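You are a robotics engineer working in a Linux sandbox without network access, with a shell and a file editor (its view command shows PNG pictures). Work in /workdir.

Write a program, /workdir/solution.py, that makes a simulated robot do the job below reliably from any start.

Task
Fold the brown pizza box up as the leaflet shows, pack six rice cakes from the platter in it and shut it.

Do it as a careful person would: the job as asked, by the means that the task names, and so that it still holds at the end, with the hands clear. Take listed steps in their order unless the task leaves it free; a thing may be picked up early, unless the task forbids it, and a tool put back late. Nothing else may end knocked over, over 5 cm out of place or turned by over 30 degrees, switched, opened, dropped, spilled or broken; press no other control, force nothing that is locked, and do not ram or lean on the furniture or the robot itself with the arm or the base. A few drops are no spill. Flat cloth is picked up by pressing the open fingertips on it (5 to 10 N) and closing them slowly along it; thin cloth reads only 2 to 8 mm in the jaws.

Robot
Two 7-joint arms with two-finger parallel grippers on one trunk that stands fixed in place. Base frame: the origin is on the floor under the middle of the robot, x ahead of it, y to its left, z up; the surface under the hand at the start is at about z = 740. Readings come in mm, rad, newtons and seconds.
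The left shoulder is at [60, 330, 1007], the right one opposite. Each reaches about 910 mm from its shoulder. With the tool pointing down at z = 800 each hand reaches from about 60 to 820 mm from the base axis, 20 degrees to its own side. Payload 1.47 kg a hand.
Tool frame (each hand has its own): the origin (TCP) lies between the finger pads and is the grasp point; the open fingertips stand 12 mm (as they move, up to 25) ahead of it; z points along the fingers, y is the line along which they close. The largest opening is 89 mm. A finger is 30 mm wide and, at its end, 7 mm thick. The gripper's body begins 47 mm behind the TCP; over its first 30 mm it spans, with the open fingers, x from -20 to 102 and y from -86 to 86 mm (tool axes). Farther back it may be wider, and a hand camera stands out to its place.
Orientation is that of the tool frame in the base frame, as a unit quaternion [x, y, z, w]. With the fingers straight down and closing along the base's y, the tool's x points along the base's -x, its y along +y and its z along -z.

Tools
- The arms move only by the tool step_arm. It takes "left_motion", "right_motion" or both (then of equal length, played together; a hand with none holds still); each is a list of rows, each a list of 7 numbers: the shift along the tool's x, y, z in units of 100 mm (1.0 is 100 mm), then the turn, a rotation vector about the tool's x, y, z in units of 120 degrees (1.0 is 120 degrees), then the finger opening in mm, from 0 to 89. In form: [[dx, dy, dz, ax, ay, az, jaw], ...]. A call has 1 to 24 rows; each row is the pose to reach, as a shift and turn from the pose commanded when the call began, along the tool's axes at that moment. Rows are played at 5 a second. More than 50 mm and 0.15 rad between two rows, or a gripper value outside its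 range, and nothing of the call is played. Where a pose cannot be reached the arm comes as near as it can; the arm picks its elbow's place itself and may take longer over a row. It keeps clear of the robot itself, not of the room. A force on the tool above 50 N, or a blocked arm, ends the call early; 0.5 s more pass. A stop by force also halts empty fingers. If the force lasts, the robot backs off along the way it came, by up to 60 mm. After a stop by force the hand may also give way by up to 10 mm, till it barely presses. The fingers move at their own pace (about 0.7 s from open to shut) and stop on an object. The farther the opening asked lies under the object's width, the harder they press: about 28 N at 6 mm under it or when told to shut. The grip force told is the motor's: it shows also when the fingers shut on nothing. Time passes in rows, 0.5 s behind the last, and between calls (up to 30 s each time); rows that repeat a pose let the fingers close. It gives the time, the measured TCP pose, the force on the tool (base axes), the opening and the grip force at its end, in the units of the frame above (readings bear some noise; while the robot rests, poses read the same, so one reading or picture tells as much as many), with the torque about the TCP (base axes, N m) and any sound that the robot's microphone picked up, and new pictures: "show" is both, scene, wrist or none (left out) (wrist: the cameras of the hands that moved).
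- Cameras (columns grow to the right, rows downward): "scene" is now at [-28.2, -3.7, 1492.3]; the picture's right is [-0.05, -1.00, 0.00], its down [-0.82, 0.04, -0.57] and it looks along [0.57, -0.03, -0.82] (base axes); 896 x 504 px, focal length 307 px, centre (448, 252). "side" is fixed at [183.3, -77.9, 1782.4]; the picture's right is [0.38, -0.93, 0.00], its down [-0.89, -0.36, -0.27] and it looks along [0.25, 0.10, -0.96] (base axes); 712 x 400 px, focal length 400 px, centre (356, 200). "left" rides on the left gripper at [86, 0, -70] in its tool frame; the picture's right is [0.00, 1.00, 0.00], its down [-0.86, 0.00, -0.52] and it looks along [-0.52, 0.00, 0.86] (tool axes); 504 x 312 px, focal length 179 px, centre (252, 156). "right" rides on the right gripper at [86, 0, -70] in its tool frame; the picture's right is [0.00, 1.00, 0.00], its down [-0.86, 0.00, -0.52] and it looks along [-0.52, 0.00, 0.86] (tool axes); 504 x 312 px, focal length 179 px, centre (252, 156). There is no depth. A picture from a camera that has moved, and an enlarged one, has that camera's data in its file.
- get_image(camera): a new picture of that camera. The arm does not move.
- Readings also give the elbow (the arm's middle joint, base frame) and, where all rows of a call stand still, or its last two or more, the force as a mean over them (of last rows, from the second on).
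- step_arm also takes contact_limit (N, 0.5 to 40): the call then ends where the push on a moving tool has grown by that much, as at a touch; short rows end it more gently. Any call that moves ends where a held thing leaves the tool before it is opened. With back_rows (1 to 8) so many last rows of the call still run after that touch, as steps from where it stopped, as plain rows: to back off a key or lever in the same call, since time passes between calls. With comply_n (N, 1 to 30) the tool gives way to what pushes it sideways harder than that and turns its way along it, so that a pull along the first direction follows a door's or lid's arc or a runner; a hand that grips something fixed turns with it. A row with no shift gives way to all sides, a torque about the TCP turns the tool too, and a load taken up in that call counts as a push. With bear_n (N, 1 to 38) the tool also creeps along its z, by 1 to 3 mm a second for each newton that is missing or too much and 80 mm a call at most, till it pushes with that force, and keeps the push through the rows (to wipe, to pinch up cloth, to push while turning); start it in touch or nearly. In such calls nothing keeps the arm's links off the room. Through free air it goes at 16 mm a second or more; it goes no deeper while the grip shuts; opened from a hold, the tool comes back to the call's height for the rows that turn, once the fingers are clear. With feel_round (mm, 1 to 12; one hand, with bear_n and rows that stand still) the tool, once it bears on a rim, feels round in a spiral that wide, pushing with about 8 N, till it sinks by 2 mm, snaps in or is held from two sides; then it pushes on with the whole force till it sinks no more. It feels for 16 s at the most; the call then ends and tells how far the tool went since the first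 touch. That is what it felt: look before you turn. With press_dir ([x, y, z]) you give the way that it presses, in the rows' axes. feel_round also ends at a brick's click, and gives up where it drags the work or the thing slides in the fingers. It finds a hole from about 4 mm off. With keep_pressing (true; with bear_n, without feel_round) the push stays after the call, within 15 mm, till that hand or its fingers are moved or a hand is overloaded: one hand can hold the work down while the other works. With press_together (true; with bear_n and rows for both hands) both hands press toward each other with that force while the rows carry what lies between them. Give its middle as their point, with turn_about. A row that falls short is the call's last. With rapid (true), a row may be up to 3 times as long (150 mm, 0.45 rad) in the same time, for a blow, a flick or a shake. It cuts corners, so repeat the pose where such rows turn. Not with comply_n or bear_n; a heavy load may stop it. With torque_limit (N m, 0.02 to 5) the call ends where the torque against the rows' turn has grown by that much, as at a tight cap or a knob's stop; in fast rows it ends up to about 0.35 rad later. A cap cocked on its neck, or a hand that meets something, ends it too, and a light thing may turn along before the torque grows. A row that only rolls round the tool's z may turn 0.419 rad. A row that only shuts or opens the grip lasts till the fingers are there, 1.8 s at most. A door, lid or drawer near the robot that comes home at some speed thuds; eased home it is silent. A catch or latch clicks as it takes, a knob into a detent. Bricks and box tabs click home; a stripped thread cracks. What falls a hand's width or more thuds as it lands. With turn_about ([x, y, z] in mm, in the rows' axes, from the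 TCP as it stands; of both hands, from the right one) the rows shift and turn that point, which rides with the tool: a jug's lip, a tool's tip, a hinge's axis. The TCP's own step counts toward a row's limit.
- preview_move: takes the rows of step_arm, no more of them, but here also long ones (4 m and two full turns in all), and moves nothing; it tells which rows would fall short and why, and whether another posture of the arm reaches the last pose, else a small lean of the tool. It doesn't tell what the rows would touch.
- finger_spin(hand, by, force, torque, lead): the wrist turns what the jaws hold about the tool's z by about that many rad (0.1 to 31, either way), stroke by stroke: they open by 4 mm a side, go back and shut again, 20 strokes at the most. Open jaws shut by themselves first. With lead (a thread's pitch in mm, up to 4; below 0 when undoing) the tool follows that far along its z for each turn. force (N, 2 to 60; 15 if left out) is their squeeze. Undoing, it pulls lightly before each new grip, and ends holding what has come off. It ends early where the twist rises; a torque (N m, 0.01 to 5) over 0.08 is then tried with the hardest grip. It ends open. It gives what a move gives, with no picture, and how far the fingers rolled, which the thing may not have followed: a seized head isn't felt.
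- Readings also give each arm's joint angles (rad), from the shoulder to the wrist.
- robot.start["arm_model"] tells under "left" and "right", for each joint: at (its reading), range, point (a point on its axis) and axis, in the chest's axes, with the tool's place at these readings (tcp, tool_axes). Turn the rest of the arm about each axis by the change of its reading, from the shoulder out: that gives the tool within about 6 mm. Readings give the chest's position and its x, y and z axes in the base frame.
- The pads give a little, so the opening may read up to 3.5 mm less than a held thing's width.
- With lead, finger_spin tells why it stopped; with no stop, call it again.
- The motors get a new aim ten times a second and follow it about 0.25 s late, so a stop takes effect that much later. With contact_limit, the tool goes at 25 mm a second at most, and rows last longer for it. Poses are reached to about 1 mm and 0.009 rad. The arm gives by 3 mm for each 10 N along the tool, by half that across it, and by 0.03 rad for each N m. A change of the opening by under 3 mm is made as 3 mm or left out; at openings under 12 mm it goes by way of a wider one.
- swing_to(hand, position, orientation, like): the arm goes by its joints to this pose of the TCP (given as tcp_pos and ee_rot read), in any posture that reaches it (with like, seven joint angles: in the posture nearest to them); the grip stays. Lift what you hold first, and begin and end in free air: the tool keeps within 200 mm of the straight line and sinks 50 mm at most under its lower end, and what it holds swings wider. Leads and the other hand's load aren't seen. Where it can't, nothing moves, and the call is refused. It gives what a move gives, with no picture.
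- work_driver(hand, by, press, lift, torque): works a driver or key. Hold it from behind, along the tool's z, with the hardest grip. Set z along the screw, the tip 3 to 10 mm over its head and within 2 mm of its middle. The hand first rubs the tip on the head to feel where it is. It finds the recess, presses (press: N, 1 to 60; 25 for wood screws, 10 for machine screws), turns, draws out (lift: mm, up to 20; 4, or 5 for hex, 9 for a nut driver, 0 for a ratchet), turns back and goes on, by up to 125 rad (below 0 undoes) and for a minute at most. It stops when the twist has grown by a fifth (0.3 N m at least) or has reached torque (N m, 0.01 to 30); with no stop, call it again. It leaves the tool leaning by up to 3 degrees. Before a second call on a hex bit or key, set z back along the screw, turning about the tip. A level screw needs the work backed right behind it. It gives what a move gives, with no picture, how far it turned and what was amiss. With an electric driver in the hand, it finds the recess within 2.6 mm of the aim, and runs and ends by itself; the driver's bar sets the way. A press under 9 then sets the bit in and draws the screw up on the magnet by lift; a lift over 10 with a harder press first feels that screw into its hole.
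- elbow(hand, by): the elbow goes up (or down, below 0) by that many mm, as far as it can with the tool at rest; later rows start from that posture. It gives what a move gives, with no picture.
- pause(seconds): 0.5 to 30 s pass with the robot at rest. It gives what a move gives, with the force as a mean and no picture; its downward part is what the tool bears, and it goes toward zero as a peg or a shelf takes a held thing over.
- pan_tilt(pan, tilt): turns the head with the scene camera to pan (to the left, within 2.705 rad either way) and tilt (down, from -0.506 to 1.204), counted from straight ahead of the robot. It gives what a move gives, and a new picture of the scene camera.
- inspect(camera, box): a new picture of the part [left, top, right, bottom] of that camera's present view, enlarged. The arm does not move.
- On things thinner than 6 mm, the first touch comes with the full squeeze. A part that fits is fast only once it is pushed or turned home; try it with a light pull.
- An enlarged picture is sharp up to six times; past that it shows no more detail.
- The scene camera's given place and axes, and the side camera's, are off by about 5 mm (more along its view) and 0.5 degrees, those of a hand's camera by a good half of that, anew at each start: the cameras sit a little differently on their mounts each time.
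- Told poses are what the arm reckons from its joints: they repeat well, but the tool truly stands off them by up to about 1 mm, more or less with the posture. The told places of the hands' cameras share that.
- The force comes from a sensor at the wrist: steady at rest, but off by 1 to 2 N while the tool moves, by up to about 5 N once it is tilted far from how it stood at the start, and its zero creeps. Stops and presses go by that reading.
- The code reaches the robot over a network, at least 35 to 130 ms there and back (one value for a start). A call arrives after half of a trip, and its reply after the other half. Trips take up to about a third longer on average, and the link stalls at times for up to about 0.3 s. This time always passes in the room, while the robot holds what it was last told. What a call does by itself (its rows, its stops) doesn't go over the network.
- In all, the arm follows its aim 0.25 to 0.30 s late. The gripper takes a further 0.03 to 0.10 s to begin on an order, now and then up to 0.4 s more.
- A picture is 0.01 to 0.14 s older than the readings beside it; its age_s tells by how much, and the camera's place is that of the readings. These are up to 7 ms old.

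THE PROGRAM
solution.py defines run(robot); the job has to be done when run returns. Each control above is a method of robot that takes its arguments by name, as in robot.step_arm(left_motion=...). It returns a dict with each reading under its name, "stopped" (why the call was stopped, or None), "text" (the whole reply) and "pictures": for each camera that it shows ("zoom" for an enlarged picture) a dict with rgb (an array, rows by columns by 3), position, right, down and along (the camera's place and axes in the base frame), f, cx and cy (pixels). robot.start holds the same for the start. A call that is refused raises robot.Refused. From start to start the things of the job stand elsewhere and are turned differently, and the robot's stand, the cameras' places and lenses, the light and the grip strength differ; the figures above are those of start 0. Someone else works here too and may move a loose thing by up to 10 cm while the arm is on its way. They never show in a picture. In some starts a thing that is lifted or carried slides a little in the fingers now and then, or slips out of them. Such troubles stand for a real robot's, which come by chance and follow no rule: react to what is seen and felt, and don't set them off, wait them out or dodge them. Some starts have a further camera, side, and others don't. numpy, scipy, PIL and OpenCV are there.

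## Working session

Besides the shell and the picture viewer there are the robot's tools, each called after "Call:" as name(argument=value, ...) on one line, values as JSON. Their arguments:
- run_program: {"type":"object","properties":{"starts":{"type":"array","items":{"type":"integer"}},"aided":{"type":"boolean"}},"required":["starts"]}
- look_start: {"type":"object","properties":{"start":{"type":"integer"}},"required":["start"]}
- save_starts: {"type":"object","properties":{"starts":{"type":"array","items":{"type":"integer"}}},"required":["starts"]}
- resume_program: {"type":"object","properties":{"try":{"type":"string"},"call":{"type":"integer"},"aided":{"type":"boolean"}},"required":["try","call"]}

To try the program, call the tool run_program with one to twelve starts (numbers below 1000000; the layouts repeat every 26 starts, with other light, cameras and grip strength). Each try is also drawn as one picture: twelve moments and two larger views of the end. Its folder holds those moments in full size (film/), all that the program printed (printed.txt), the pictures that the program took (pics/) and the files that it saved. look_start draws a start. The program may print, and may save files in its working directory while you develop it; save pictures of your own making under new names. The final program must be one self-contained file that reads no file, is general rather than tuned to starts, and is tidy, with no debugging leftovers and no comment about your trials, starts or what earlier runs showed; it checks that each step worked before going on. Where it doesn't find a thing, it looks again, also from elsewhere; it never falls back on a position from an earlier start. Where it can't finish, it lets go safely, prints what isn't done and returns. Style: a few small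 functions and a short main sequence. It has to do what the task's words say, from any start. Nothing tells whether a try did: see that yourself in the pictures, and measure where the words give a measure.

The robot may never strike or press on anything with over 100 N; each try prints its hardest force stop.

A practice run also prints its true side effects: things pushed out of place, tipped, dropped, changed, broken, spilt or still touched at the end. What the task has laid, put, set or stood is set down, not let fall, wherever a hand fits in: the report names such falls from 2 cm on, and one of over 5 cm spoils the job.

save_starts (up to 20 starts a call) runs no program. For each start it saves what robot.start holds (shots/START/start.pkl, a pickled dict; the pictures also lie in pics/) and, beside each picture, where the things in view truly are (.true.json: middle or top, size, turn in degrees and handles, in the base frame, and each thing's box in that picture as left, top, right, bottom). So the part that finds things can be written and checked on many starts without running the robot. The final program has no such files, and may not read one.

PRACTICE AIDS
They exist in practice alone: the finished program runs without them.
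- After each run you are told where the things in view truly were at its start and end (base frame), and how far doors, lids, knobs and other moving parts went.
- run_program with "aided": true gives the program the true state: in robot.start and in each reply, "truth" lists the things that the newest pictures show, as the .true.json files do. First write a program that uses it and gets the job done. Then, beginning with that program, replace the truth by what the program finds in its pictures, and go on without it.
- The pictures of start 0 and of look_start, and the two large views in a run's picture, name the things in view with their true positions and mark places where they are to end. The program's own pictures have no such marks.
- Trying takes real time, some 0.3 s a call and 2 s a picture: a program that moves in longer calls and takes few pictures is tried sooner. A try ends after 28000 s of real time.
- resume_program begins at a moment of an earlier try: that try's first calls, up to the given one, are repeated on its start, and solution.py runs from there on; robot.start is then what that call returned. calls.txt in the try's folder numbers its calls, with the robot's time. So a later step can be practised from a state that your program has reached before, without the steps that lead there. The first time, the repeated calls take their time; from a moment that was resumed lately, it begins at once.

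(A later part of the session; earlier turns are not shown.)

```bash
cd /workdir/dev; cat p4_steps.py
```

```text
# ---------------------------------------------------------------- Finding and placing the box

def survey(rig, box):
    """Finds the blank, the table's edge and the cakes, and how the cameras sit and take the card's colour."""
    from_afar = rig.views(*CAMERAS)
    box.update(search(Box(x=550, y=50), from_afar, 280))
    for hand, side in HANDS.items():
        above = vec(min(box["x"], 600), box["y"] + 30 + 150 * side, TABLE + 190)
        rig.swing(hand, Pose(above, tool(0, 180 - 40 * side, 28), 89))
    close = rig.views(*CAMERAS)
    rig.tints = {view.camera: card_tint(box, view) for view in close}
    views = [view.tune(rig.tints[view.camera]) for view in close + from_afar]
    found, shares = fit(box, views, rig.mounts)
    box.update(found)
    rig.edge, rig.platter = table_edge(box, views), find_cakes(views, box.at(0, -320))
    return min(shares[:2]) > 0.55 and len(rig.platter) >= 4


def pull_blank(rig, box, goal):
    """The open fingers, lightly on the table, draw the blank along by its far edge, which also squares it."""
    def spot(b, gap, height):
        return tip_at(b.at(135.3 + gap, 68, height - CARD / 2), b.tool(1, 180, 30), 89, -15)
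    hover(rig, goal, "right")
    rig.go("left", spot(box, 15, 70), spot(box, 15, 25))
    free = rig.force("left")
    for height in (-1.5, -2.5, -3.5, -4.5):
        rig.go("left", spot(box, 15, height), step=13)
        if (rig.force("left") - free)[2] > 3.5:
            break
    rig.go("left", spot(goal, 0, height), spot(goal, 8, 0), spot(goal, 8, 40), step=15)
    hover(rig, goal, "left")


def slide_tray(rig, box, goal):
    """Pinches the near wall, or the front wall once that is locked, and slides the tray by it."""
    hand, spot, camera = ("right", (0, -88), 0) if box.front_locked() else ("left", (-87, 20), 90)

    def grip(b, jaw, height=15):
        return tip_at(b.at(*spot, height), b.tool(camera), jaw)
    release(rig, box)
    come_down(rig, hand, grip(box, 36))
    rig.go(hand, opened(grip(box, 36), 0), grip(box, 0), grip(goal, 0), grip(goal, 0), step=16)
    rig.go(hand, opened(grip(goal, 0), 26), grip(goal, 26, 75))
    hover(rig, goal, hand)


def bring(rig, box, shove, **place):
    """Moves the box to a place unless it is there, and makes sure of it."""
    def within(mm, degrees):
        return all(abs(box[name] - value) < (degrees if name == "yaw" else mm) for name, value in place.items())
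    if not within(7, 2.5):
        shove(rig, box, box.but(**place))
        box.update(place)
        look(rig, box)
    if not within(10, 4.5):
        raise Trouble("the box did not come along")


def bring_to_edge(rig, box):
    """Flat card can't be taken off the table, so the blank's near side has to jut over the edge."""
    bring(rig, box, pull_blank, x=min(box["x"], rig.edge + 48), yaw=0)
    return True


# ---------------------------------------------------------------- Walls and ears

def start_far_wall(rig, box):
    """Holds the far wall down and tilts the rest, which leaves a gap for a finger under that wall."""
    def lifted(angle):
        R = box.tool(0, 180, 35)
        edge = box.at(86.5, -20) + turn(box.way(0, 1), angle).apply(box.way(-223, 0, -CARD / 2))
        return tip_at(edge + 15 * R.apply(Z), R, 0, 15)

    def holder(angle):
        return touch(box.at(116, 20, np.interp(angle, [0, 21, 33], [14.5, 2.5, -6.5])), box.tool(0, 90, 15))
    press(rig, "left", box.at(116, 20, CARD / 2), box.tool(0, 90, 15), 20)
    hook(rig, "right", lifted(0), box.way(-5, 0))
    rig.go("right", *map(lifted, span(0, 44, 5)), step=25)
    back = span(44, 0, 5)
    rig.both(left=map(holder, back), right=[*map(lifted, back), shifted(lifted(0), box.way(-5, 0))], step=25)
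    hover(rig, box, "left")
    rig.go("right", drawn_back(rig.aim["right"], 55))
    hover(rig, box, "right")


def fold_near_wall(rig, box):
    def pose(angle):
        R = box.tool(0, 180, ramp(angle, 55, 90, 35, 0))
        return behind(box.but(near_wall=angle), "near_wall", -136.5, -20, R, ramp(angle, 90, 130, 13, 10))
    hold(rig, box, "left", 30, 24)
    hook(rig, "right", pose(0), box.way(-5, 0))
    overbend(rig, box, "right", pose, 0, 155, 7)


def fold_far_wall(rig, box):
    def pose(angle):
        R = box.tool(0, 0, ramp(angle, 78, 90, 12, 0))
        return off_table(behind(box.but(far_wall=angle), "far_wall", 136.5, 25, R, ramp(angle, 90, 130, 13, 10)))
    hold(rig, box, "right", -35, 24)
    come_down(rig, "left", shifted(pose(17), box.way(15, 0, 60)), 105)
    rig.go("left", *(shifted(pose(17), box.way(15, 0, height)) for height in (14, 6, 2, 0)), step=25)
    overbend(rig, box, "left", pose, 17, 159, 7)


def fold_ear(rig, box, side, end):
    """Sweeps an ear in and pinches it flat on its wall. `side` is 1 for the far wall, `end` is 1 for the back."""
    def spot(inward, beyond, jaw=0, height=7):
        return tip_at(box.at(side * (86.5 - inward), end * (88 + beyond), height), box.tool(90 * end), jaw)
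    hand, holder = ("left", "right") if end > 0 else ("right", "left")
    if box["x"] < 403:
        bring(rig, box, slide_tray, x=414, yaw=0)
    hold(rig, box, holder, -40 * end)
    come_down(rig, hand, spot(-36, 48, 0, 19))
    sweep = [spot(-36, 48), spot(-10, 53), spot(15, 44), spot(27, 28), opened(spot(27, 28), 24)]
    straddle = [spot(19, 23, 24), opened(spot(19, 23, 24), 50), spot(9, 17, 50), spot(10, 3, 50)]
    pinch = [spot(13, -2, 40), spot(13, -8, 33), spot(8, -18, 23), *[spot(3, -24, 10)] * 4]
    rig.go(hand, *sweep, *straddle, *pinch, step=26)
    rig.go(hand, opened(pinch[-1], 43), spot(16, -16, 43), spot(16, -16, 43, 62), step=26)


def raise_front_wall(rig, box):
    def pose(angle):
        return behind(box.but(front_wall=angle), "inner_wall", -82, -178, box.tool(0, 180, 35), 17, box.way(0, 0.3))
    hover(rig, box, "right")
    bring(rig, box, slide_tray, x=rig.edge + 45, yaw=0)
    hold(rig, box, "left", 45)
    hook(rig, "right", pose(0), box.way(-6, 0, -3))
    rig.go("right", *map(pose, span(0, 92)), step=25)
    rig.go("right", *map(pose, span(92, 36, 14)), shifted(pose(36), box.way(-15, -15)))
    hover(rig, box, "right")


def crease_wall_top(rig, box):
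    """Takes the inner wall between the fingers, as in a fork, and turns it about the front wall's upper crease."""
    def fork(angle, jaw=7):
        bent = box.but(front_wall=box["front_wall"] - angle / 9, wall_top=angle)
        R = Rotation.from_matrix(bent.frame("wall_top")[0]) * turn(X, -90)
        return Pose(bent.at(0, -165.7 - min(1.5, angle / 20 - 3), on="wall_top"), R, jaw)
    if box["x"] < 435:
        bring(rig, box, slide_tray, x=475, yaw=0)
    hold(rig, box, "left", 45)
    first = box["wall_top"]
    come_down(rig, "right", drawn_back(fork(first, 30), 70), 135)
    rig.go("right", fork(first, 30), step=25)
    rig.go("right", fork(first), *map(fork, span(first, 100)), *[fork(100)] * 3)
    rig.go("right", *map(fork, span(100, 50)), fork(50, 24), drawn_back(fork(50, 24), 70))


def on_inner_wall(box, R, u, reach, *angles):
    """The fingertips on the inner wall, `reach` from its crease, at these angles of the front's three creases."""
    bent = box.but(**dict(zip(("front_wall", "wall_top", "inner_wall"), (*angles, 0))))
    return touch(bent.at(u, -148.5 - reach, -CARD / 2, "inner_wall"), R, bent.way(0, 0, 1, "inner_wall"))


def backing(box, gap, height=30):
    """The fingertips at the outer face of the upright front wall."""
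    return touch(box.at(-12, -93 - gap, height), box.tool(0, -90, 40), box.way(0, 1))


def lay_inner_wall_over(rig, box):
    """The right hand pushes the front wall upright, and the inner wall on over the tray."""
    walls = span(min(24, box["front_wall"] - 10), 80)
    stages = [(wall, ramp(wall, 30, 70, min(45, box["wall_top"]), 45)) for wall in walls]
    stages += [(86, 55), (90, 65), (90, 78), (90, 90), (90, 104)]
    way = [on_inner_wall(box, box.tool(0, -90, 40), 24, 12, *stage) for stage in stages]
    come_down(rig, "right", drawn_back(way[0], 50), 115)
    rig.go("right", *way, step=14)


def tuck_inner_wall(rig, box):
    """The left hand takes the inner wall over and turns it down, while the right one backs the front wall."""
    R, start = box.tool(0, 90, 40), rig.aim["left"]
    way = [on_inner_wall(box, R, -12, ramp(angle, 20, 60, 25, 37), 90, 92, angle) for angle in span(20, 72)]
    rig.go("left", shifted(start, 15 * Z), shifted(start, 80 * Z), shifted(way[0], 40 * Z), step=25)
    rig.go("left", way[0], step=10)
    rig.go("right", shifted(rig.aim["right"], 20 * Z), backing(box, 25, 70), backing(box, 25), backing(box, 0), step=20)
    rig.both(left=way, right=[backing(box, -2)], step=8)


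def push_tabs_home(rig, box):
    """Squeezes the inner wall against the front wall, lifting a little, then draws it down till the tabs drop in."""
    def squeeze(pushes, rises):
        rig.both(left=[shifted(start, box.way(0, -push, rise)) for push, rise in zip(pushes, rises)],
                 right=[backing(box, -2 - push / 2, 30 - 0.4 * rise) for push, rise in zip(pushes, rises)])
    start, depth = rig.aim["left"], 0
    for deeper in (22, 27, 31):
        if norm(rig.force("left")) < 27:
            pushes, depth = span(depth, deeper, 1.9)[1:], deeper
            squeeze(pushes, np.interp(pushes, [0, 12, 31], [0, 8, 15]))
    squeeze(depth - span(1, 6, 1), span(9, -6, 3))


def roll_inner_wall(rig, box):
    hold(rig, box, "left", 45)
    lay_inner_wall_over(rig, box)
    tuck_inner_wall(rig, box)
    push_tabs_home(rig, box)
    eased = touch(box.at(-12, -68, 22), box.tool(0, 90, 40), box.way(0, -1))
    rig.both(left=[eased], right=[backing(box, 15)], step=5)
    rig.both(left=[shifted(rig.aim["left"], box.way(0, 50, 80))], right=[backing(box, 20, 90)])
    for hand in HANDS:
        hover(rig, box, hand)


def seat_tabs(rig, box):
    """Presses on the wall's top unless both tabs have been heard to click, and sees whether the wall stays up."""
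    if rig.clicks < 2:
        press(rig, "right", box.at(0, -87, 51.5), box.tool(0), 24)
        release(rig, box)
        look(rig, box, front_wall=90)
    return box.front_locked()


# ---------------------------------------------------------------- The lid

def flap_corner(rig, box):
    """A place on the flap's edge that is clear of the table."""
    return min(-58, rig.edge - box.at(0, 350)[0] - 21)


def raise_lid(rig, box):
    def pose(angle):
        bent, u = box.but(back_wall=angle, lid=min(angle, 9)), ramp(angle, 20, 60, flap_corner(rig, box), -20)
        return behind(bent, "flap", u, 354, box.tool(0, 90, 35), 17, inward=(0, -1))
    bring(rig, box, slide_tray, x=rig.edge + 42, y=max(-30, *(cake[1] + 162 for cake in rig.platter)), yaw=2)
    hold(rig, box, "right", 20)
    hook(rig, "left", pose(0), box.way(0, 9, -3))
    rig.go("left", *map(pose, span(0, 88, 7)), step=30)
    rig.go("left", *map(pose, span(88, 22, 11)), shifted(pose(22), box.way(0, 40, -10)))
    hover(rig, box, "left")


def start_far_wing(rig, box):
    """While the lid stands off the table, the fingers fork its far wing and bend it up."""
    def fork(angle, jaw=7):
        bent = box.but(far_wing=angle)
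        R = Rotation.from_matrix(bent.frame("far_wing")[0]) * turn(X, 90)
        return tip_at(bent.at(105, 274, on="far_wing"), R, jaw)
    hold(rig, box, "right", 20)
    first = box["far_wing"]
    rig.go("left", drawn_back(shifted(fork(first, 34), 30 * Z), 100), drawn_back(fork(first, 34), 50))
    rig.go("left", fork(first, 34), step=25)
    rig.go("left", opened(fork(first, 34), 7), *map(fork, span(first, 88)))
    rig.go("left", fork(44), opened(fork(44), 26), drawn_back(opened(fork(44), 26), 60))
    hover(rig, box, "left")


def on_lid(box, angle, v=228):
    return touch(box.but(back_wall=angle, lid=0).at(0, v, CARD / 2, "lid"), box.tool(0, -90, 33))


def hold_lid(rig, box):
    """Sees to it that the right hand presses the lid flat on the table, which tilts the tray up."""
    if not box["floor"]:
        rest = box["back_wall"]
        rig.go("right", raised_to(rig.aim["right"], 125), shifted(on_lid(box, rest), box.way(0, -25, 30)))
        box.update(back_wall=0, floor=23)
        rig.go("right", *(on_lid(box, angle) for angle in span(rest + 5, 3, 6)), step=20)
        bear(rig, "right", box.at(0, 228, CARD / 2), box.tool(0, -90, 33), 24)
        look(rig, box)


def let_lid_up(rig, box):
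    if box["floor"]:
        box.update(back_wall=23, floor=0)
        rig.go("right", *(on_lid(box, angle, 240) for angle in span(0, 48)), step=25)
        hover(rig, box, "right")
        look(rig, box)


def wing_pose(box, name, angle):
    side = -PANELS[name].axis[1]
    facing = box.way(-0.3 * side * (angle < 90), 0)
    return behind(box.but(**{name: angle}), name, 116 * side, 292, box.tool(0, 90, 40), 16, facing, (-0.5 * side, -0.8))


def fold_far_wing(rig, box):
    def pose(angle):
        return off_table(wing_pose(box, "far_wing", angle))
    hold_lid(rig, box)
    rig.go("left", *(shifted(pose(35), box.way(22, 5, height)) for height in (70, 14, 6, 0)), step=30)
    overbend(rig, box, "left", pose, 35, 175, 1)


def fold_near_wing(rig, box):
    def pose(angle):
        return wing_pose(box, "near_wing", angle)
    hold_lid(rig, box)
    hook(rig, "left", pose(0), box.way(0, 9, -3))
    overbend(rig, box, "left", pose, 0, 175, 1)


def fold_flap(rig, box):
    def pose(angle):
        u, depth = ramp(angle, 45, 85, flap_corner(rig, box), 0), ramp(angle, 20, 120, 17, 12)
        return behind(box.but(flap=angle), "flap", u, 354, box.tool(0, 90, 35), depth, inward=(0, -1))
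    hold_lid(rig, box)
    hook(rig, "left", pose(0), box.way(0, 9, -3))
    overbend(rig, box, "left", pose, 0, 112, 0.5)


# ---------------------------------------------------------------- Packing

def look_for_cakes(rig, box):
    """All the cakes in sight from above the platter. If none is outside the box, it looks from elsewhere too."""
    platter = vec(*np.mean(rig.platter, 0)[:2], TABLE + 170)
    for shift in (-25 * X, -70 * X - 60 * Y):
        rig.go("right", Pose(platter + shift, tool(0), 0))
        cakes = find_cakes(rig.views("right", "scene"), (platter + box.at(0, 0)) / 2)
        if not all(map(box.holds, cakes)):
            break
    return sorted(cakes, key=lambda cake: (not box.holds(cake), cake[0] - 0.3 * cake[1]))


def finger_room(box, cake, yaw, cakes):
    """Whether fingers that close across `yaw` get down beside a cake, clear of the other cakes and of the walls."""
    def clear(things, *room):
        return all((np.abs((thing - cake)[:2] @ matrix(Z, yaw)[:2, :2]) > room).any() for thing in things)
    walls = [box.at(*spot) for k in span(-88, 88) for spot in ((k, -88), (k, 88), (-88, k), (88, k))]
    return clear([other for other in cakes if other is not cake], 38, 61) and clear(walls, 20, 41)


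def not_packed(rig, box, cakes):
    return [cake for cake in cakes if all(apart(cake, box.at(*place)) > 22 for place in rig.packed)]


def next_move(rig, box, cakes, misses):
    """A cake that is not yet in its place, the hand's turn for it and a free place; other ones after a miss."""
    loose = not_packed(rig, box, cakes)
    ways = [(cake, turned) for turned in (0, 90) for cake in loose if finger_room(box, cake, cake[2] + turned, cakes)]
    ways = ways or [(cake, turned) for cake in loose if not box.holds(cake) for turned in (0, 90)]
    places = [place for place in CAKE_PLACES if place not in rig.packed]
    if not ways or not places:
        return None
    cake, turned = ways[misses % len(ways)]
    others = [other for other in loose if other is not cake]
    places = [place for place in places if all(apart(box.at(*place), other) > 40 for other in others)] or places
    return cake, turned, places[misses % len(places)]


def reach_cake(rig, box, cake, turned):
    """Goes over a cake, following it if it has been moved, and sinks the open fingers round it."""
    for _ in range(5):
        rig.go("right", tip_at(vec(*cake[:2], TABLE + 66), tool(cake[2] + turned), 58))
        loose = not_packed(rig, box, find_cakes(rig.views("right"), cake))
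        seen = min(loose, key=lambda other: apart(other, cake), default=None)
        if seen is None or apart(seen, cake) > 110:
            return False
        cake, moved = seen, apart(seen, cake)
        if moved < 5:
            around = opened(tip_at(vec(*cake[:2], TABLE + 13.5), tool(cake[2] + turned), 41), 58)
            return rig.go("right", shifted(around, 45 * Z), around, step=12, contact_limit=4)
    return False


def grip_gently(rig):
    """Closes a little farther each time, until the fingers bear on the cake with a few newtons."""
    for jaw in (41, 39.5, 38, 36.5):
        rig.go("right", opened(rig.aim["right"], 48), *[opened(rig.aim["right"], jaw)] * 2)
        if rig.grip("right") > 2:
            return True
    return False


def set_down(rig, pose):
    """Lowers the cake to a pose and lets go. False tells that it slipped out or that something is in the way."""
    rig.go("right", shifted(pose, 64 * Z), shifted(pose, 36 * Z), step=35)
    if rig.grip("right") > 1:
        rig.go("right", pose, step=12, contact_limit=4)
    down = rig.pose("right").p[2] < pose.p[2] + 14
    if down:
        rig.go("right", opened(rig.aim["right"], pose.jaw + 11))
    rig.go("right", opened(shifted(pose, 64 * Z), rig.aim["right"].jaw))
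    return down


def pack_cake(rig, box, cake, turned, place):
    if not (reach_cake(rig, box, cake, turned) and grip_gently(rig)):
        rig.go("right", opened(rig.aim["right"], 58), opened(raised_to(rig.aim["right"], 105), 58))
        return False
    source = rig.aim["right"]
    target = tip_at(box.at(*place, 11.5), box.tool(0), source.jaw)
    rig.go("right", shifted(source, 64 * Z), shifted(target, 64 * Z), step=35)
    if rig.grip("right") > 1 and set_down(rig, target):
        return True
    if rig.grip("right") > 1:
        set_down(rig, source)
    return False


def pack(rig, box):
    """Done when two of three signs agree: six were set down, six are seen in the box, none is seen outside it."""
    let_lid_up(rig, box)
    bring(rig, box, slide_tray, x=rig.edge + 100, yaw=0)
    misses = 0
    while True:
        cakes = look_for_cakes(rig, box)
        move = next_move(rig, box, cakes, misses)
        if not move or misses > 3:
            break
        if pack_cake(rig, box, *move):
            rig.packed.append(move[2])
            misses = 0
        else:
            misses += 1
    hover(rig, box, "right")
    look(rig, box)
    inside = list(filter(box.holds, find_cakes(rig.views("right", "scene"), box.at(0, 0))))
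    signs = len(rig.packed) == 6, len(inside) >= 6, all(map(box.holds, cakes))
    rig.packed = [place for place in rig.packed if any(apart(box.at(*place), cake) < 22 for cake in inside)]
    return sum(signs) >= 2


# ---------------------------------------------------------------- Shutting

def at_front(box, v, height=59, lean=12, jaw=0):
    """The fingers' narrow side facing the box, with the bulk of the hand behind them."""
    return tip_at(box.at(0, v, height), box.tool(-90, -90, lean), jaw, -15)


def over_lid(box, lid, v=216.5, back_wall=90):
    """The fingertips on the lid's outer face."""
    bent = box.but(back_wall=back_wall, lid=lid)
    R = box.tool(0, 90, ramp(back_wall, 55, 90, 50, 32))
    return touch(bent.at(0, v, -CARD / 2, "lid"), R, bent.way(0, 0, 1, "lid"))


def swing_lid_over(rig, box):
    """Lifts the lid by its end and pushes it over."""
    def pose(angle):
        lid = max(box["lid"] + 6, angle - 90)
        R, depth = box.tool(0, 90, ramp(angle, 90, 180, 35, 25)), ramp(angle, 16, 66, 17, 24)
        return behind(box.but(back_wall=angle - lid, lid=lid), "lid", 0, 314, R, depth, inward=(0, -1))
    first = max(16, box["back_wall"] + box["lid"] - 2)
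    hook(rig, "left", pose(first), box.way(0, 9, -3))
    rig.go("left", *map(pose, span(first, 156, 6)), step=22)
    rig.go("left", over_lid(box, 66, 290), over_lid(box, 66), step=12)


def push_lid_over(rig, box):
    """A lid that has sprung back is pushed near its crease, so that the back wall comes upright first."""
    lid, walls = box["lid"], span(box["back_wall"], 90, 6)
    way = [over_lid(box, ramp(wall, 50, 90, lid, lid + 8), 158, wall) for wall in walls]
    hook(rig, "left", way[0], box.way(0, 12))
    rig.go("left", *way, over_lid(box, 63, 180), over_lid(box, 66), step=10)


def tuck_flap(rig, box):
    """After a fresh look, the left hand lowers the lid while the right steers the flap in behind the front wall."""
    rig.go("right", at_front(box, -135, 45), at_front(box, -135, 86))
    rig.holding.add("left")
    seen = box.but(back_wall=90, lid=66)
    look(rig, seen)
    box.update(x=seen["x"], y=seen["y"], yaw=seen["yaw"])
    inward = [at_front(box, *spot) for spot in ((-108, 88), (-97.5, 78), (-91, 70), (-83, 63.5), (-75, 59))]
    rig.go("left", over_lid(box, 66), step=12)
    rig.go("right", *inward, step=7)
    angles = span(67, 87, 2)
    guiding = [at_front(box, v) for v in np.interp(angles, [76, 79, 87], [-75, -78, -94])]
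    if not rig.both(left=[over_lid(box, angle) for angle in angles], right=guiding, contact_limit=20):
        rig.both(left=[over_lid(box, 66)], right=[at_front(box, -170, 80)], step=8)
        raise Trouble("the flap did not go in")
    rig.go("right", at_front(box, -100, 85), step=15)


def shut(rig, box):
    """The right hand's open fingers stand at the front wall while the lid comes over, so that the tray can't slide."""
    if box["lid"] < 78:
        come_down(rig, "right", at_front(box, -110, 37, 20, 70), 100)
        rig.go("right", at_front(box, -96, 37, 20, 70), step=8)
        (push_lid_over if box["lid"] > 30 else swing_lid_over)(rig, box)
        tuck_flap(rig, box)
    flat = tip_at(box.at(0, -79, 51.5), box.tool(-90))
    rig.go("right", shifted(flat, 32 * Z), step=25)
    rig.both(right=[flat, shifted(flat, -6 * Z)], left=[shifted(rig.aim["left"], box.way(0, 15, 30))], step=6)
    rig.wait(2)
    rig.go("right", shifted(flat, 30 * Z), step=10)
    for hand in HANDS:
        hover(rig, box, hand)
    rig.wait(3)


# ---------------------------------------------------------------- The job

def let_go(rig, box):
    """Sets down a cake that is held and takes both hands clear, the one that holds the box last."""
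    for hand in sorted(HANDS, key=lambda hand: hand in rig.holding):
        with suppress(Trouble, rig.robot.Refused):
            if 33 < rig.pose(hand).jaw < 47 and rig.grip(hand) > 1:
                rig.go(hand, shifted(rig.aim[hand], Z * (TABLE + 36 - rig.aim[hand].p[2])), step=12, contact_limit=4)
            if hand == "right" and box["floor"]:
                let_lid_up(rig, box)
            empty = not rig.aim[hand].jaw and rig.pose(hand).jaw <= 1.5
            loose = opened(rig.aim[hand], 0 if empty else min(89, rig.pose(hand).jaw + 12))
            rig.go(hand, loose, drawn_back(loose, 50), step=25)
            hover(rig, box, hand)


def fold(action, *arguments, least, **angles):
    """A step that folds, and then sees whether the first panel named has come to `least` degrees."""
    def step(rig, box):
        try:
            action(rig, box, *arguments)
            look(rig, box, **angles)
        except Trouble:
            let_go(rig, box)
            look(rig, box, **angles)
        return box[next(iter(angles))] >= least
    return step


STEPS = {
    "find the box and the cakes": survey,
    "bring the blank to the table's edge": bring_to_edge,
    "start the far side wall": fold(start_far_wall, least=7, far_wall=13),
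    "fold the near side wall": fold(fold_near_wall, least=76, near_wall=86, near_front_ear=-13, near_back_ear=-13),
    "fold the far side wall": fold(fold_far_wall, least=76, far_wall=86, far_front_ear=-13, far_back_ear=-13),
    "fold the far back ear": fold(fold_ear, 1, 1, least=80, far_back_ear=91),
    "fold the near back ear": fold(fold_ear, -1, 1, least=80, near_back_ear=92),
    "fold the far front ear": fold(fold_ear, 1, -1, least=80, far_front_ear=91),
    "fold the near front ear": fold(fold_ear, -1, -1, least=80, near_front_ear=92),
    "raise the front wall": fold(raise_front_wall, least=35, front_wall=44),
    "crease the front wall's top": fold(crease_wall_top, least=33, wall_top=47, front_wall=36),
    "roll the inner wall in": fold(roll_inner_wall, least=82, front_wall=90, wall_top=82, inner_wall=97),
    "seat its tabs": seat_tabs,
    "raise the back wall and the lid": fold(raise_lid, least=20, back_wall=28),
    "start the far wing": fold(start_far_wing, least=28, far_wing=43),
    "fold the far wing": fold(fold_far_wing, least=80, far_wing=94),
    "fold the near wing": fold(fold_near_wing, least=80, near_wing=94),
    "fold the flap": fold(fold_flap, least=35, flap=54),
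    "pack six rice cakes": pack,
    "shut the lid": fold(shut, least=87, lid=92, back_wall=88),
}


def attempt(rig, box, step):
    for _ in range(3):
        try:
            if step(rig, box):
                return True
        except (Trouble, rig.robot.Refused):
            let_go(rig, box)
            with suppress(Trouble):
                look(rig, box)
    return False


def run(robot):
    rig, box = Rig(robot), Box()
    todo = list(STEPS)
    while todo and attempt(rig, box, STEPS[todo[0]]):
        todo.pop(0)
    if todo:
        let_go(rig, box)
        print("Not done:", "; ".join(todo))
```

```bash
cd /workdir/dev; cat p3_rig.py
```

```text
# ---------------------------------------------------------------- Moving the hands

Pose = namedtuple("Pose", "p R jaw")


def tool(camera, towards=0, lean=0):
    """Fingers down, the camera on the side `camera`, the hand leaning `towards` by `lean`."""
    return turn(matrix(Z, towards) @ Y, lean) * turn(Z, camera - 180) * turn(Y, 180)


def tip_at(point, R, jaw=0, x=0, y=0):
    """The pose that brings the spot (x, y) in the plane of the fingertips to a point."""
    length = np.interp(jaw, [0, 15, 30, 45, 60, 75, 89], [24.2, 24.9, 24.8, 23.4, 20.7, 17, 12.1])
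    return Pose(point - R.apply([x, y, length]), R, jaw)


def touch(point, R, direction=-Z):
    """The pose in which the closed fingertips, coming along `direction`, just touch a point."""
    x, y, _ = np.tanh(8 * R.inv().apply(direction))
    return tip_at(point, R, 0, 15 * x, 7 * y)


def shifted(pose, by):
    return pose._replace(p=pose.p + by)


def opened(pose, jaw):
    return pose._replace(jaw=jaw)


def drawn_back(pose, by):
    return shifted(pose, -by * pose.R.apply(Z))


def raised_to(pose, height):
    return shifted(pose, Z * max(0, TABLE + height - pose.p[2]))


def off_table(pose):
    lowest = min(pose.R.apply([x, y, 24.2])[2] for x in (-15, 15) for y in (-7, 7))
    return raised_to(pose, 1.2 - lowest)


def from_shoulder(hand, point):
    return point - vec(60, 330 * HANDS[hand], 1007)


def within_reach(hand, pose):
    """Leans the hand about its fingertips, as far as its wrist is too near to the shoulder."""
    along = pose.R.apply(Z)
    arm = from_shoulder(hand, pose.p - 247 * along)
    lean = turn(unit(np.cross(Z, arm)), np.degrees(max(0, 245 - norm(arm)) / 260))
    return Pose(pose.p + 24 * (along - lean.apply(along)), lean * pose.R, pose.jaw)


def filled_in(way, step):
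    """A pose for each row along a way."""
    path = []
    for a, b in zip(way, way[1:]):
        spin = (a.R.inv() * b.R).as_rotvec()
        shares = np.linspace(0, 1, 2 + int(max(norm(b.p - a.p) / step, norm(spin) / 0.145) - 1e-6))[1:]
        path += [Pose(a.p + (b.p - a.p) * share, a.R * Rotation.from_rotvec(spin * share), b.jaw) for share in shares]
    return path


def row(start, pose):
    back = start.R.inv()
    return [*back.apply(pose.p - start.p) / 100, *(back * pose.R).as_rotvec() / np.radians(120), float(pose.jaw)]


class Rig:
    """The robot, the poses last asked of its hands, and what it has found out about its cameras and the table."""

    def __init__(self, robot):
        self.robot, self.last = robot, robot.start
        self.aim = {hand: self.pose(hand) for hand in HANDS}
        self.holding, self.clicks = set(), 0
        self.tints, self.mounts = dict.fromkeys(CAMERAS, 0.5), dict.fromkeys(CAMERAS, np.zeros(6))
        self.edge, self.platter, self.packed = None, [], []

    def pose(self, hand):
        jaw = np.clip(self.last[hand + "_gripper_width"], 0, 89)
        return Pose(vec(*self.last[hand + "_tcp_pos"]), Rotation.from_quat(self.last[hand + "_ee_rot"]), jaw)

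    def force(self, hand):
        return vec(*self.last[hand + "_wrist_force"])

    def grip(self, hand):
        return self.last[hand + "_grip_force"]

    def views(self, *cameras):
        pictures = {name: self.robot.get_image(camera=name)["pictures"][name] for name in cameras}
        return [View(name, pictures[name]).mount(self.mounts[name]).tune(self.tints[name]) for name in cameras]

    def wait(self, seconds):
        self.last = self.robot.pause(seconds=seconds)

    def go(self, hand, *way, step=45, **limit):
        """Leads a hand through poses, by `step` mm a row at most. False tells that a contact_limit stopped it."""
        self.holding.discard(hand)
        return self.follow({hand: [within_reach(hand, pose) for pose in way]}, step, limit)

    def both(self, left, right, step=45, **limit):
        self.holding.clear()
        ways = {hand: [within_reach(hand, pose) for pose in way] for hand, way in zip(HANDS, (left, right))}
        return self.follow(ways, step, limit)

    def play(self, paths, limit):
        """Makes one call of equally long paths. A hand that was stopped or fell short goes on from where it is."""
        rows = {hand + "_motion": [row(self.aim[hand], pose) for pose in path] for hand, path in paths.items()}
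        self.last = self.robot.step_arm(**rows, **limit)
        self.clicks += self.last["text"].count("click")
        for hand in HANDS:
            wanted = paths[hand][-1] if hand in paths else self.aim[hand]
            short = hand in paths and norm(self.pose(hand).p - wanted.p) > 4 + 0.8 * norm(self.force(hand))
            self.aim[hand] = opened(self.pose(hand), wanted.jaw) if short or self.last["stopped"] else wanted
        return self.last["stopped"]

    def follow(self, ways, step, limit):
        """Plays ways in as many calls as they take. They go on if something slides out of the fingers."""
        for _ in range(12):
            paths = {hand: filled_in([self.aim[hand], *way], step) for hand, way in ways.items()}
            played = min(24, max(map(len, paths.values())))
            wanted = self.aim | {hand: path[-1] for hand, path in paths.items()}
            stopped = self.play({hand: (path + path[-1:] * played)[:played] for hand, path in paths.items()}, limit)
            if not stopped:
                ways = {hand: path[played:] for hand, path in paths.items() if path[played:]}
            elif "left the tool" in stopped:
                played = int(re.search(r"row (\d+)", stopped)[1])
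                ways = {hand: paths.get(hand, [])[played:] or [wanted[hand]] for hand in HANDS}
            elif limit:
                return False
            else:
                raise Trouble(stopped)
            if not ways:
                return True
        raise Trouble("a hand does not get to its place")

    def swing(self, hand, pose):
        """Goes to a pose in the posture with the elbow up."""
        x, y, _ = from_shoulder(hand, pose.p)
        bearing = np.arctan2(y, x)
        camera = turn(Z, -np.degrees(bearing)).apply(pose.R.apply(X))
        like = vec(-HANDS[hand] * bearing, 0, 0, 1.7, 0, 1.4, np.arctan2(camera[1], camera[0]))
        self.last = self.robot.swing_to(hand=hand, position=pose.p.tolist(), orientation=pose.R.as_quat().tolist(),
                                        like=like.tolist())
        self.aim[hand] = opened(pose, self.aim[hand].jaw)


def look(rig, box, **angles):
    """Updates the box from new pictures. The angles named are those just aimed at; they are measured."""
    def measure(guess):
        found, shares = fit(guess, views)
        return fit(fold_reached(found, views, box, angles), views) if angles else (found, shares)
    views = rig.views(*(camera for camera in CAMERAS if camera not in rig.holding))
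    fits = [measure(box.but(**angles))]
    for guess in [box.but(**angles), box][:1 + bool(angles)]:
        if all(max(shares) < 0.55 for _, shares in fits):
            fits.append(measure(search(guess, views, 110)))
    found, shares = max(fits, key=lambda result: sum(result[1]))
    if max(shares) < 0.4:
        raise Trouble("the box is not to be seen")
    box.update({name: found[name] for name in ("x", "y", "yaw", *angles)})


def hover(rig, box, hand):
    """Takes a hand up to where its camera overlooks the box, and unwinds the arm if need be."""
    side = HANDS[hand]
    v, lean = (340, 22) if hand == "left" and box.front_locked() else (130 * side, 8)
    above = Pose(box.at(15, v, 220), box.tool(0, 90 * side, lean), 0)
    rig.go(hand, raised_to(rig.aim[hand], 110), above)
    shoulder = np.abs(rig.last[hand + "_joint angles"][:2])
    if shoulder[0] > (2.5 if hand == "left" else 1.6) or shoulder[1] > 1.15:
        rig.go(hand, shifted(above, 60 * Z))
        with suppress(rig.robot.Refused):
            rig.swing(hand, rig.aim[hand])
        rig.go(hand, above)


def come_down(rig, hand, pose, height=85):
    """Goes across at a clear height and then down to a pose."""
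    rig.go(hand, raised_to(rig.aim[hand], height), raised_to(pose, height), pose)


def bear(rig, hand, point, R, newtons):
    """Presses on a point from just above it, by degrees until the force is there, and stays so."""
    free = rig.force(hand)
    give = 0.45 * Z + 0.13 * unit(from_shoulder(hand, point) * [1, 1, 0])
    rig.go(hand, touch(point, R), touch(point - 0.6 * newtons * give, R), step=7)
    for _ in range(3):
        missing = newtons - (rig.force(hand) - free)[2]
        if missing > 2.5:
            rig.go(hand, shifted(rig.aim[hand], -min(16, missing) * give), step=6)
    rig.holding.add(hand)


def press(rig, hand, point, R, newtons):
    come_down(rig, hand, touch(point + 8 * Z, R), 90)
    bear(rig, hand, point, R, newtons)


def release(rig, box):
    for hand in list(rig.holding):
        hover(rig, box, hand)


def hold(rig, box, hand, v, newtons=22):
    """Sees to it that this hand, leaning out of the other's way, presses the floor of the box down."""
    if hand not in rig.holding:
        release(rig, box)
        press(rig, hand, box.at(0, v, CARD / 2), box.tool(0, 90 * HANDS[hand], 37), newtons)
        look(rig, box)


def behind(box, name, u, v, R, depth, facing=0, inward=None):
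    """The closed fingers at a panel's outer face, reaching `depth` past the spot (u, v) of its edge."""
    normal, along = box.way(0, 0, 1, name), R.apply(Z)
    if inward is not None and along @ normal >= 0:
        along = box.way(*inward, on=name)
    else:
        along = unit(along - max(0, along @ normal) * normal)
    return touch(box.at(u, v, -CARD / 2, name) + depth * along, R, unit(normal + facing))


def hook(rig, hand, pose, gap):
    """Slips the fingers under an edge that juts out, a small gap away from the pose in which they touch it."""
    come_down(rig, hand, drawn_back(shifted(pose, gap), 55), 95)
    rig.go(hand, shifted(pose, gap), step=25)


def overbend(rig, box, hand, pose, first, top, seconds):
    """Pushes a panel from one angle to another, dwells there and lets it spring back gently."""
    rig.go(hand, *map(pose, span(first, top, 10)), step=20)
    rig.wait(seconds)
    back = [pose(angle) for angle in span(top, top / 2 - 15, 18)]
    rig.go(hand, *back, drawn_back(back[-1], 50))
    hover(rig, box, hand)
```

```bash
cd /workdir/dev; cat p1_model.py p2_see.py
```

```text
"""Folds the pizza box, packs six rice cakes in it and shuts it.

The box is modelled as a tree of hinged panels and fitted to its outline in the pictures. Its
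own axes are u (away from the robot), v (towards the lid) and w (up), in mm; angles are in
degrees. One hand holds the card down while the other bends a panel past its angle, so that it
springs back to where it belongs. Every step is checked in new pictures and repeated if need be.
"""
import re
from collections import namedtuple
from contextlib import suppress

import cv2
import numpy as np
from numpy.linalg import norm
from scipy.ndimage import gaussian_filter1d, map_coordinates
from scipy.optimize import least_squares
from scipy.spatial.distance import cdist
from scipy.spatial.transform import Rotation

X, Y, Z = np.eye(3)
HANDS = {"left": 1, "right": -1}
CAMERAS = (*HANDS, "scene")
TABLE = 740.0
CARD = 3.0
CAKE_TOP = TABLE + 31.5
CAKE_PLACES = [(u, v) for u in (-49, 0, 49) for v in (38, -32)]


class Trouble(Exception):
    """Something went otherwise than planned."""


def vec(*values):
    return np.array(values, float)


def unit(v):
    return v / norm(v, axis=-1, keepdims=True)


def turn(axis, degrees):
    return Rotation.from_rotvec(axis * np.radians(degrees))


def matrix(axis, degrees=1):
    return cv2.Rodrigues(axis * np.radians(degrees))[0]


def span(a, b, step=8):
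    return np.linspace(a, b, int(np.ceil(abs(b - a) / step)) + 1)


def ramp(x, low, high, at_low, at_high):
    return np.interp(x, [low, high], [at_low, at_high])


def grid(xs, ys, z):
    return np.stack(np.meshgrid(xs, ys, z, indexing="ij"), -1)[:, :, 0]


# ---------------------------------------------------------------- The box

def mirrored(outline):
    return [(-u, v) for u, v in outline[::-1]]


def symmetric(*half):
    return [*half, *mirrored(half)]


SIDE = [(86.5, -88), (136.5, -88), (136.5, 88), (86.5, 88)]
FRONT_EAR = [(89.5, -147), (124, -147), (134, -127), (134, -88), (89.5, -88)]
BACK_EAR = [(89.5, 88), (134, 88), (134, 124), (124, 144), (89.5, 144)]
WING = [(82, 147.5), (90.5, 149.7), (98.5, 155.5), (107.5, 165.7), (116, 179), (124, 192), (124, 289), (82, 305)]
Panel = namedtuple("Panel", "parent pivot axis outline")
PANELS = {
    "floor": Panel(None, 91.5 * Y, -X, symmetric((86.5, -91.5), (86.5, 91.5))),
    "near_wall": Panel("floor", -86.5 * X, Y, mirrored(SIDE)),
    "far_wall": Panel("floor", 86.5 * X, -Y, SIDE),
    "near_front_ear": Panel("near_wall", -88 * Y, -X, mirrored(FRONT_EAR)),
    "far_front_ear": Panel("far_wall", -88 * Y, -X, FRONT_EAR),
    "near_back_ear": Panel("near_wall", 88 * Y, X, mirrored(BACK_EAR)),
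    "far_back_ear": Panel("far_wall", 88 * Y, X, BACK_EAR),
    "front_wall": Panel("floor", -91.5 * Y, -X, symmetric((87, -141.5), (87, -91.5))),
    "wall_top": Panel("front_wall", -141.5 * Y, -X, symmetric((83, -148.5), (83, -141.5))),
    "inner_wall": Panel("wall_top", -148.5 * Y, -X, symmetric((81, -195.5), (83, -148.5))),
    "back_wall": Panel(None, 91.5 * Y, X, symmetric((86.5, 91.5), (86.5, 141.5))),
    "lid": Panel("back_wall", 141.5 * Y, X, symmetric((82, 141.5), (82, 314))),
    "near_wing": Panel("lid", -82 * X, Y, mirrored(WING)),
    "far_wing": Panel("lid", 82 * X, -Y, WING),
    "flap": Panel("lid", 314 * Y, X, symmetric((77, 314), (65.5, 354))),
}


class Box(dict):
    """x, y and yaw of the floor's middle, and the angle of each panel at its crease."""

    def __missing__(self, name):
        return 0.0

    def but(self, **changes):
        return Box(self, **changes)

    def frame(self, name=None):
        if name is None:
            return matrix(Z, self["yaw"]), vec(self["x"], self["y"], TABLE + CARD / 2)
        panel = PANELS[name]
        R, t = self.frame(panel.parent)
        bend = matrix(panel.axis, self[name])
        return R @ bend, t + R @ (panel.pivot - bend @ panel.pivot)

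    def frames(self):
        return tuple(map(np.array, zip(*map(self.frame, PANELS))))

    def at(self, u, v, w=0, on=None):
        """Where a point of the flat blank is now, if it is carried by the panel `on`."""
        R, t = self.frame(on)
        return R @ vec(u, v, w) + t

    def way(self, u, v, w=0, on=None):
        return self.frame(on)[0] @ vec(u, v, w)

    def tool(self, camera, towards=0, lean=0):
        return tool(camera + self["yaw"], towards + self["yaw"], lean)

    def holds(self, cake):
        return np.abs((cake[:2] - self.at(0, 0)[:2]) @ self.frame()[0][:2, :2]).max() < 80

    def front_locked(self):
        return self["front_wall"] > 80


# ---------------------------------------------------------------- Seeing

class View:
    """A picture with its camera."""

    def __init__(self, camera, picture):
        self.camera, self.f, self.centre = camera, picture["f"], vec(picture["cx"], picture["cy"]) - 0.5
        self.told = vec(*picture["position"]), vec(picture["right"], picture["down"], picture["along"])
        self.rgb = np.moveaxis(cv2.GaussianBlur(picture["rgb"].astype(np.float32), (0, 0), 0.6) + 8, 2, 0)
        red, green, blue = self.rgb
        self.tint, self.light = np.log(red / blue), np.log(red + green + blue + 20)
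        self.red = np.clip(np.log(red / green), 0, 0.6)

    def mount(self, error):
        """Corrects the camera's told place by a shift and a turn in its own axes."""
        self.eye = self.told[0] + error[:3] @ self.told[1]
        self.axes = matrix(error[3:]) @ self.told[1]
        return self

    def tune(self, card):
        """Works out how brown each pixel is, from the tint that this camera gives to the card."""
        self.warmth = self.rgb[0] - self.rgb[2] * np.exp(card - 0.34)
        self.brown = np.clip((self.tint - card + 0.25) / 0.16, 0, 1) * np.clip(self.warmth / 8 - 0.5, 0, 1)
        return self

    def depth(self, points):
        return np.maximum((points - self.eye) @ self.axes[2], 1)

    def pixel(self, points):
        return self.centre + self.f * ((points - self.eye) @ self.axes[:2].T) / self.depth(points)[..., None]

    def contains(self, pixels):
        return (np.abs(pixels - self.centre) < self.centre - 4).all(-1)

    def shows(self, points):
        """Whether points are in the picture and not behind the camera's own hand."""
        pixels = self.pixel(points)
        right, down = np.moveaxis(pixels - self.centre, -1, 0) / self.f
        hand = down > np.interp(np.abs(right), [0.08, 0.13, 0.4, 0.8], [0.07, 0.27, 0.55, 0.65])
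        return (self.depth(points) > 40) & self.contains(pixels) & ~(hand & (self.camera in HANDS))

    def read(self, layer, pixels):
        return map_coordinates(layer, np.moveaxis(pixels[..., ::-1], -1, 0), order=1, mode="nearest")

    def contrast(self, layer, inside, outside):
        """By how much a layer is higher at the first points than at the second, up to a limit."""
        rise = self.read(layer, self.pixel(inside)) - self.read(layer, self.pixel(outside))
        return np.clip(rise, -0.25, 0.25) * self.shows(outside)

    def across(self, points, along):
        """The direction across lines in the picture, and the step in space for one pixel that way."""
        side = unit(np.cross(points - self.eye, along))
        way = unit(side @ self.axes[:2].T)
        return way, side / (way * (self.pixel(points + side) - self.pixel(points))).sum(-1, keepdims=True)


class Marks(namedtuple("Marks", "panel place along")):
    """Places on the rims of panels, with the rim's direction there."""

    def only(self, chosen):
        return Marks(*(column[chosen] for column in self))

    def placed(self, frames):
        R, t = frames[0][self.panel], frames[1][self.panel]
        return np.einsum("nij,nj->ni", R, self.place) + t, np.einsum("nij,nj->ni", R, self.along)

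    def shown(self, frames, view):
        return self.only(view.shows(self.placed(frames)[0]))


def rim_marks():
    rows = []
    for index, panel in enumerate(PANELS.values()):
        corners = np.array(panel.outline)
        for a, b in zip(corners, np.roll(corners, -1, 0)):
            count = round(norm(b - a) / 6)
            places = [a + (b - a) * (k + 0.5) / count for k in range(count)]
            rows += [(index, (*place, w), (*unit(b - a), 0)) for place in places for w in (-CARD / 2, CARD / 2)]
    return Marks(*map(np.array, zip(*rows)))


RIM = rim_marks()
MOUNT_SLACK = np.outer([1, 1, 2], [2, 2, 3, 0.3, 0.3, 0.3])
Match = namedtuple("Match", "marks way target noise tried")


def first_hit(frames, eye, points):
    """How far along the rays from the eye (0) through the points (1) they meet card."""
    nearest = np.full(len(points), np.inf)
    for panel, R, t in zip(PANELS.values(), *frames):
        corners = np.array(panel.outline)
        outward = unit(np.roll(corners, -1, 0) - corners) @ [[0, -1, 0], [1, 0, 0]]
        normals = np.vstack([outward, Z, -Z]) @ R.T
        room = np.r_[(outward[:, :2] * corners).sum(1), CARD / 2, CARD / 2] + normals @ (t - eye)
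        rate = (points - eye) @ normals.T + 1e-9
        enter = np.where(rate < 0, room / rate, 0).max(1)
        leave = np.where(rate > 0, room / rate, np.inf).min(1)
        nearest = np.where(enter < leave, np.minimum(nearest, enter), nearest)
    return nearest


def on_outline(frames, view, marks):
    """The marks that lie on the box's outline in a view, all running the same way round it."""
    points, along = marks.placed(frames)
    step = view.across(points, along)[1]
    card = np.isfinite([first_hit(frames, view.eye, points + k * step) for k in (-5, -2, -0.1, 0.1, 2, 5)])
    forward, backward = card[:3].all(0) & ~card[3:].any(0), card[3:].all(0) & ~card[:3].any(0)
    return Marks(marks.panel, marks.place, marks.along * np.where(backward, -1, 1)[:, None]).only(forward | backward)


def match_outline(frames, view, reach):
    """For each mark on the outline, the place across it, within `reach` mm, where brown ends in the picture."""
    marks = on_outline(frames, view, RIM.shown(frames, view))
    points, along = marks.placed(frames)
    way, step = view.across(points, along)
    size, offsets = norm(step, axis=1), span(-24, 24, 0.5)
    line = view.pixel(points)[:, None] + way[:, None] * offsets[:, None]
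    brown = gaussian_filter1d(view.read(view.brown, line), 1.5)
    fall = -gaussian_filter1d(view.read(view.warmth, line), 1.5, order=1)
    ends = (np.roll(brown, 6, 1) > 0.6) & (np.roll(brown, -6, 1) < 0.4)
    score = np.where(ends & (np.abs(offsets) < np.minimum(20, 1.5 + reach / size)[:, None]), fall, 0)
    rows, best = np.arange(len(score)), score.argmax(1)
    before, peak, after = (fall[rows, best + k] for k in (-1, 0, 1))
    found = (score[rows, best] > 0.3) & (peak > before) & (peak > after)
    target = (line[rows, best] * way).sum(1) + (after - before) / (4 * (2 * peak - before - after) + 1e-9)
    return Match(marks.only(found), way[found], target[found], (0.5 + 0.6 / size)[found], len(found))


def fit(guess, views, mounts=None):
    """The box, and the cameras' mounts if given, fitted to its outline; also the share of that found in each view."""
    slack = dict(x=8, y=8, yaw=3, **{name: 4 for name in PANELS if abs(guess[name]) > 3})

    def unpack(values):
        if mounts:
            mounts.update(zip(CAMERAS, values[len(slack):].reshape(MOUNT_SLACK.shape) * MOUNT_SLACK))
            for view in views:
                view.mount(mounts[view.camera])
        return guess.but(**{name: guess[name] + value * slack[name] for name, value in zip(slack, values)})

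    def misses(values):
        frames = unpack(values).frames()
        return [((view.pixel(match.marks.placed(frames)[0]) * match.way).sum(1) - match.target) / match.noise
                for view, match in zip(views, matches)]

    values = np.zeros(len(slack) + MOUNT_SLACK.size * bool(mounts))
    for reach in (14, 7, 3, 2):
        matches = [match_outline(unpack(values).frames(), view, reach) for view in views]
        values = least_squares(lambda v: np.concatenate([*misses(v), 3 * v]), values,
                               loss="cauchy", f_scale=reach / 3, max_nfev=8).x
    shares = [(np.abs(miss) < 1.5).sum() / max(60, match.tried) for miss, match in zip(misses(values), matches)]
    return unpack(values), shares


def search(guess, views, reach):
    """The place within `reach` mm of a guess at which the box's outline best parts brown from other colours."""
    shifts = grid(span(-reach, reach, 12), span(-reach, reach, 12), 0).reshape(-1, 1, 3)

    def best_shift(box):
        frames, score = box.frames(), 0
        for view in views:
            points, along = on_outline(frames, view, RIM).only(np.s_[::4]).placed(frames)
            step = 10 * unit(view.across(points, along)[1])
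            score += view.contrast(view.tint, points - step + shifts, points + step + shifts).sum(1)
        x, y, _ = shifts[score.argmax(), 0]
        return score.max(), box.but(x=box["x"] + x, y=box["y"] + y)
    found = [best_shift(guess.but(yaw=guess["yaw"] + by)) for by in span(-30, 30, 5)]
    return max(found, key=lambda pair: pair[0])[1]


def edge_support(box, view):
    """How much of the rim in sight lies on edges in the picture, less a share of the rest. No edge counts twice."""
    frames = box.frames()
    points, along = RIM.shown(frames, view).placed(frames)
    sight = first_hit(frames, view.eye, points) > 0.995
    pixels, way = view.pixel(points[sight]), view.across(points[sight], along[sight])[0]
    line = pixels[:, None] + way[:, None] * span(-2.5, 2.5, 1)[:, None]
    profiles = view.read(view.light, line), view.read(view.tint, line)
    rises = [np.abs(profile[:, 2:] - profile[:, :-2]).max(1) for profile in profiles]
    on_edge = np.minimum(np.hypot(*rises) / 0.15, 1) * view.read(view.brown, line).max(1)
    return ((on_edge - 0.4) / np.exp(-cdist(pixels, pixels, "sqeuclidean") / 18).sum(1)).sum()


def fold_reached(box, views, before, after):
    """The box at that stage of a fold, between two sets of angles, which the edges in the pictures support best."""
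    first = next(iter(after))
    rates = {name: (after[name] - before[name]) / max(10, after[first] - before[first]) for name in after} | {first: 1}
    stages = [box.but(**{name: after[name] + rates[name] * by for name in after})
              for by in np.arange(6, min(0, before[first]) - after[first] - 4, -3)]
    return max(stages, key=lambda stage: sum(edge_support(stage, view) for view in views))


def card_tint(box, view):
    points = box.at(0, 0) + grid(span(-75, 75, 15), span(-180, 300, 15), 0) @ box.frame()[0].T
    return np.percentile(view.read(view.tint, view.pixel(points)) * view.shows(points), 75)


def table_edge(box, views):
    """The x of the table's near edge, where its pale top ends."""
    points = grid(span(160, box["x"] - 60, 1), box["y"] + span(-350, 450, 10), TABLE)
    score = sum(view.contrast(view.light, points + k * X, points - k * X).sum(1) for view in views for k in (1.5, 3, 6))
    return points[score.argmax(), 0, 0]


def cakes_in(view, middle):
    """x, y and yaw of the cakes around a place, the clearest first: each has a red sticker with white all round it."""
    points = grid(middle[0] + span(-270, 270, 1), middle[1] + span(-310, 310, 1), CAKE_TOP)
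    pixels, radius = view.pixel(points), np.hypot(*np.mgrid[-27:28, -27:28])
    red, brown, light = (view.read(layer, pixels) for layer in (view.red, view.brown, view.light))
    light = cv2.GaussianBlur(light, (0, 0), 1.5)

    def ring(inner, outer):
        band = (radius >= inner) & (radius < outer)
        return band / band.sum()
    sticker = cv2.filter2D(red, -1, ring(0, 11) - ring(12, 17))
    darkest = cv2.erode(light * view.contains(pixels), np.uint8(ring(14, 15) > 0))
    white = (cv2.filter2D(brown, -1, ring(14, 18)) < 0.2) & (darkest > np.percentile(view.light, 90) - 0.75)
    peaks = (sticker > 0.075) & (sticker == cv2.dilate(sticker, np.ones((31, 31)))) & white
    by_x, by_y = np.gradient(light)
    sides = np.minimum(np.hypot(by_x, by_y), 0.03) * np.exp(4j * np.arctan2(by_y, by_x))
    return [vec(*points[i, j, :2], np.angle(sides[i - 27:i + 28, j - 27:j + 28][radius > 16].sum(), deg=True) / 4)
            for i, j in sorted(np.argwhere(peaks[27:-27, 27:-27]) + 27, key=lambda peak: -sticker[tuple(peak)])]


def apart(a, b):
    return norm(a[:2] - b[:2])


def find_cakes(views, middle):
    cakes = []
    for cake in (cake for view in views for cake in cakes_in(view, middle)):
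        if all(apart(cake, other) > 36 for other in cakes):
            cakes.append(cake)
    return cakes
```

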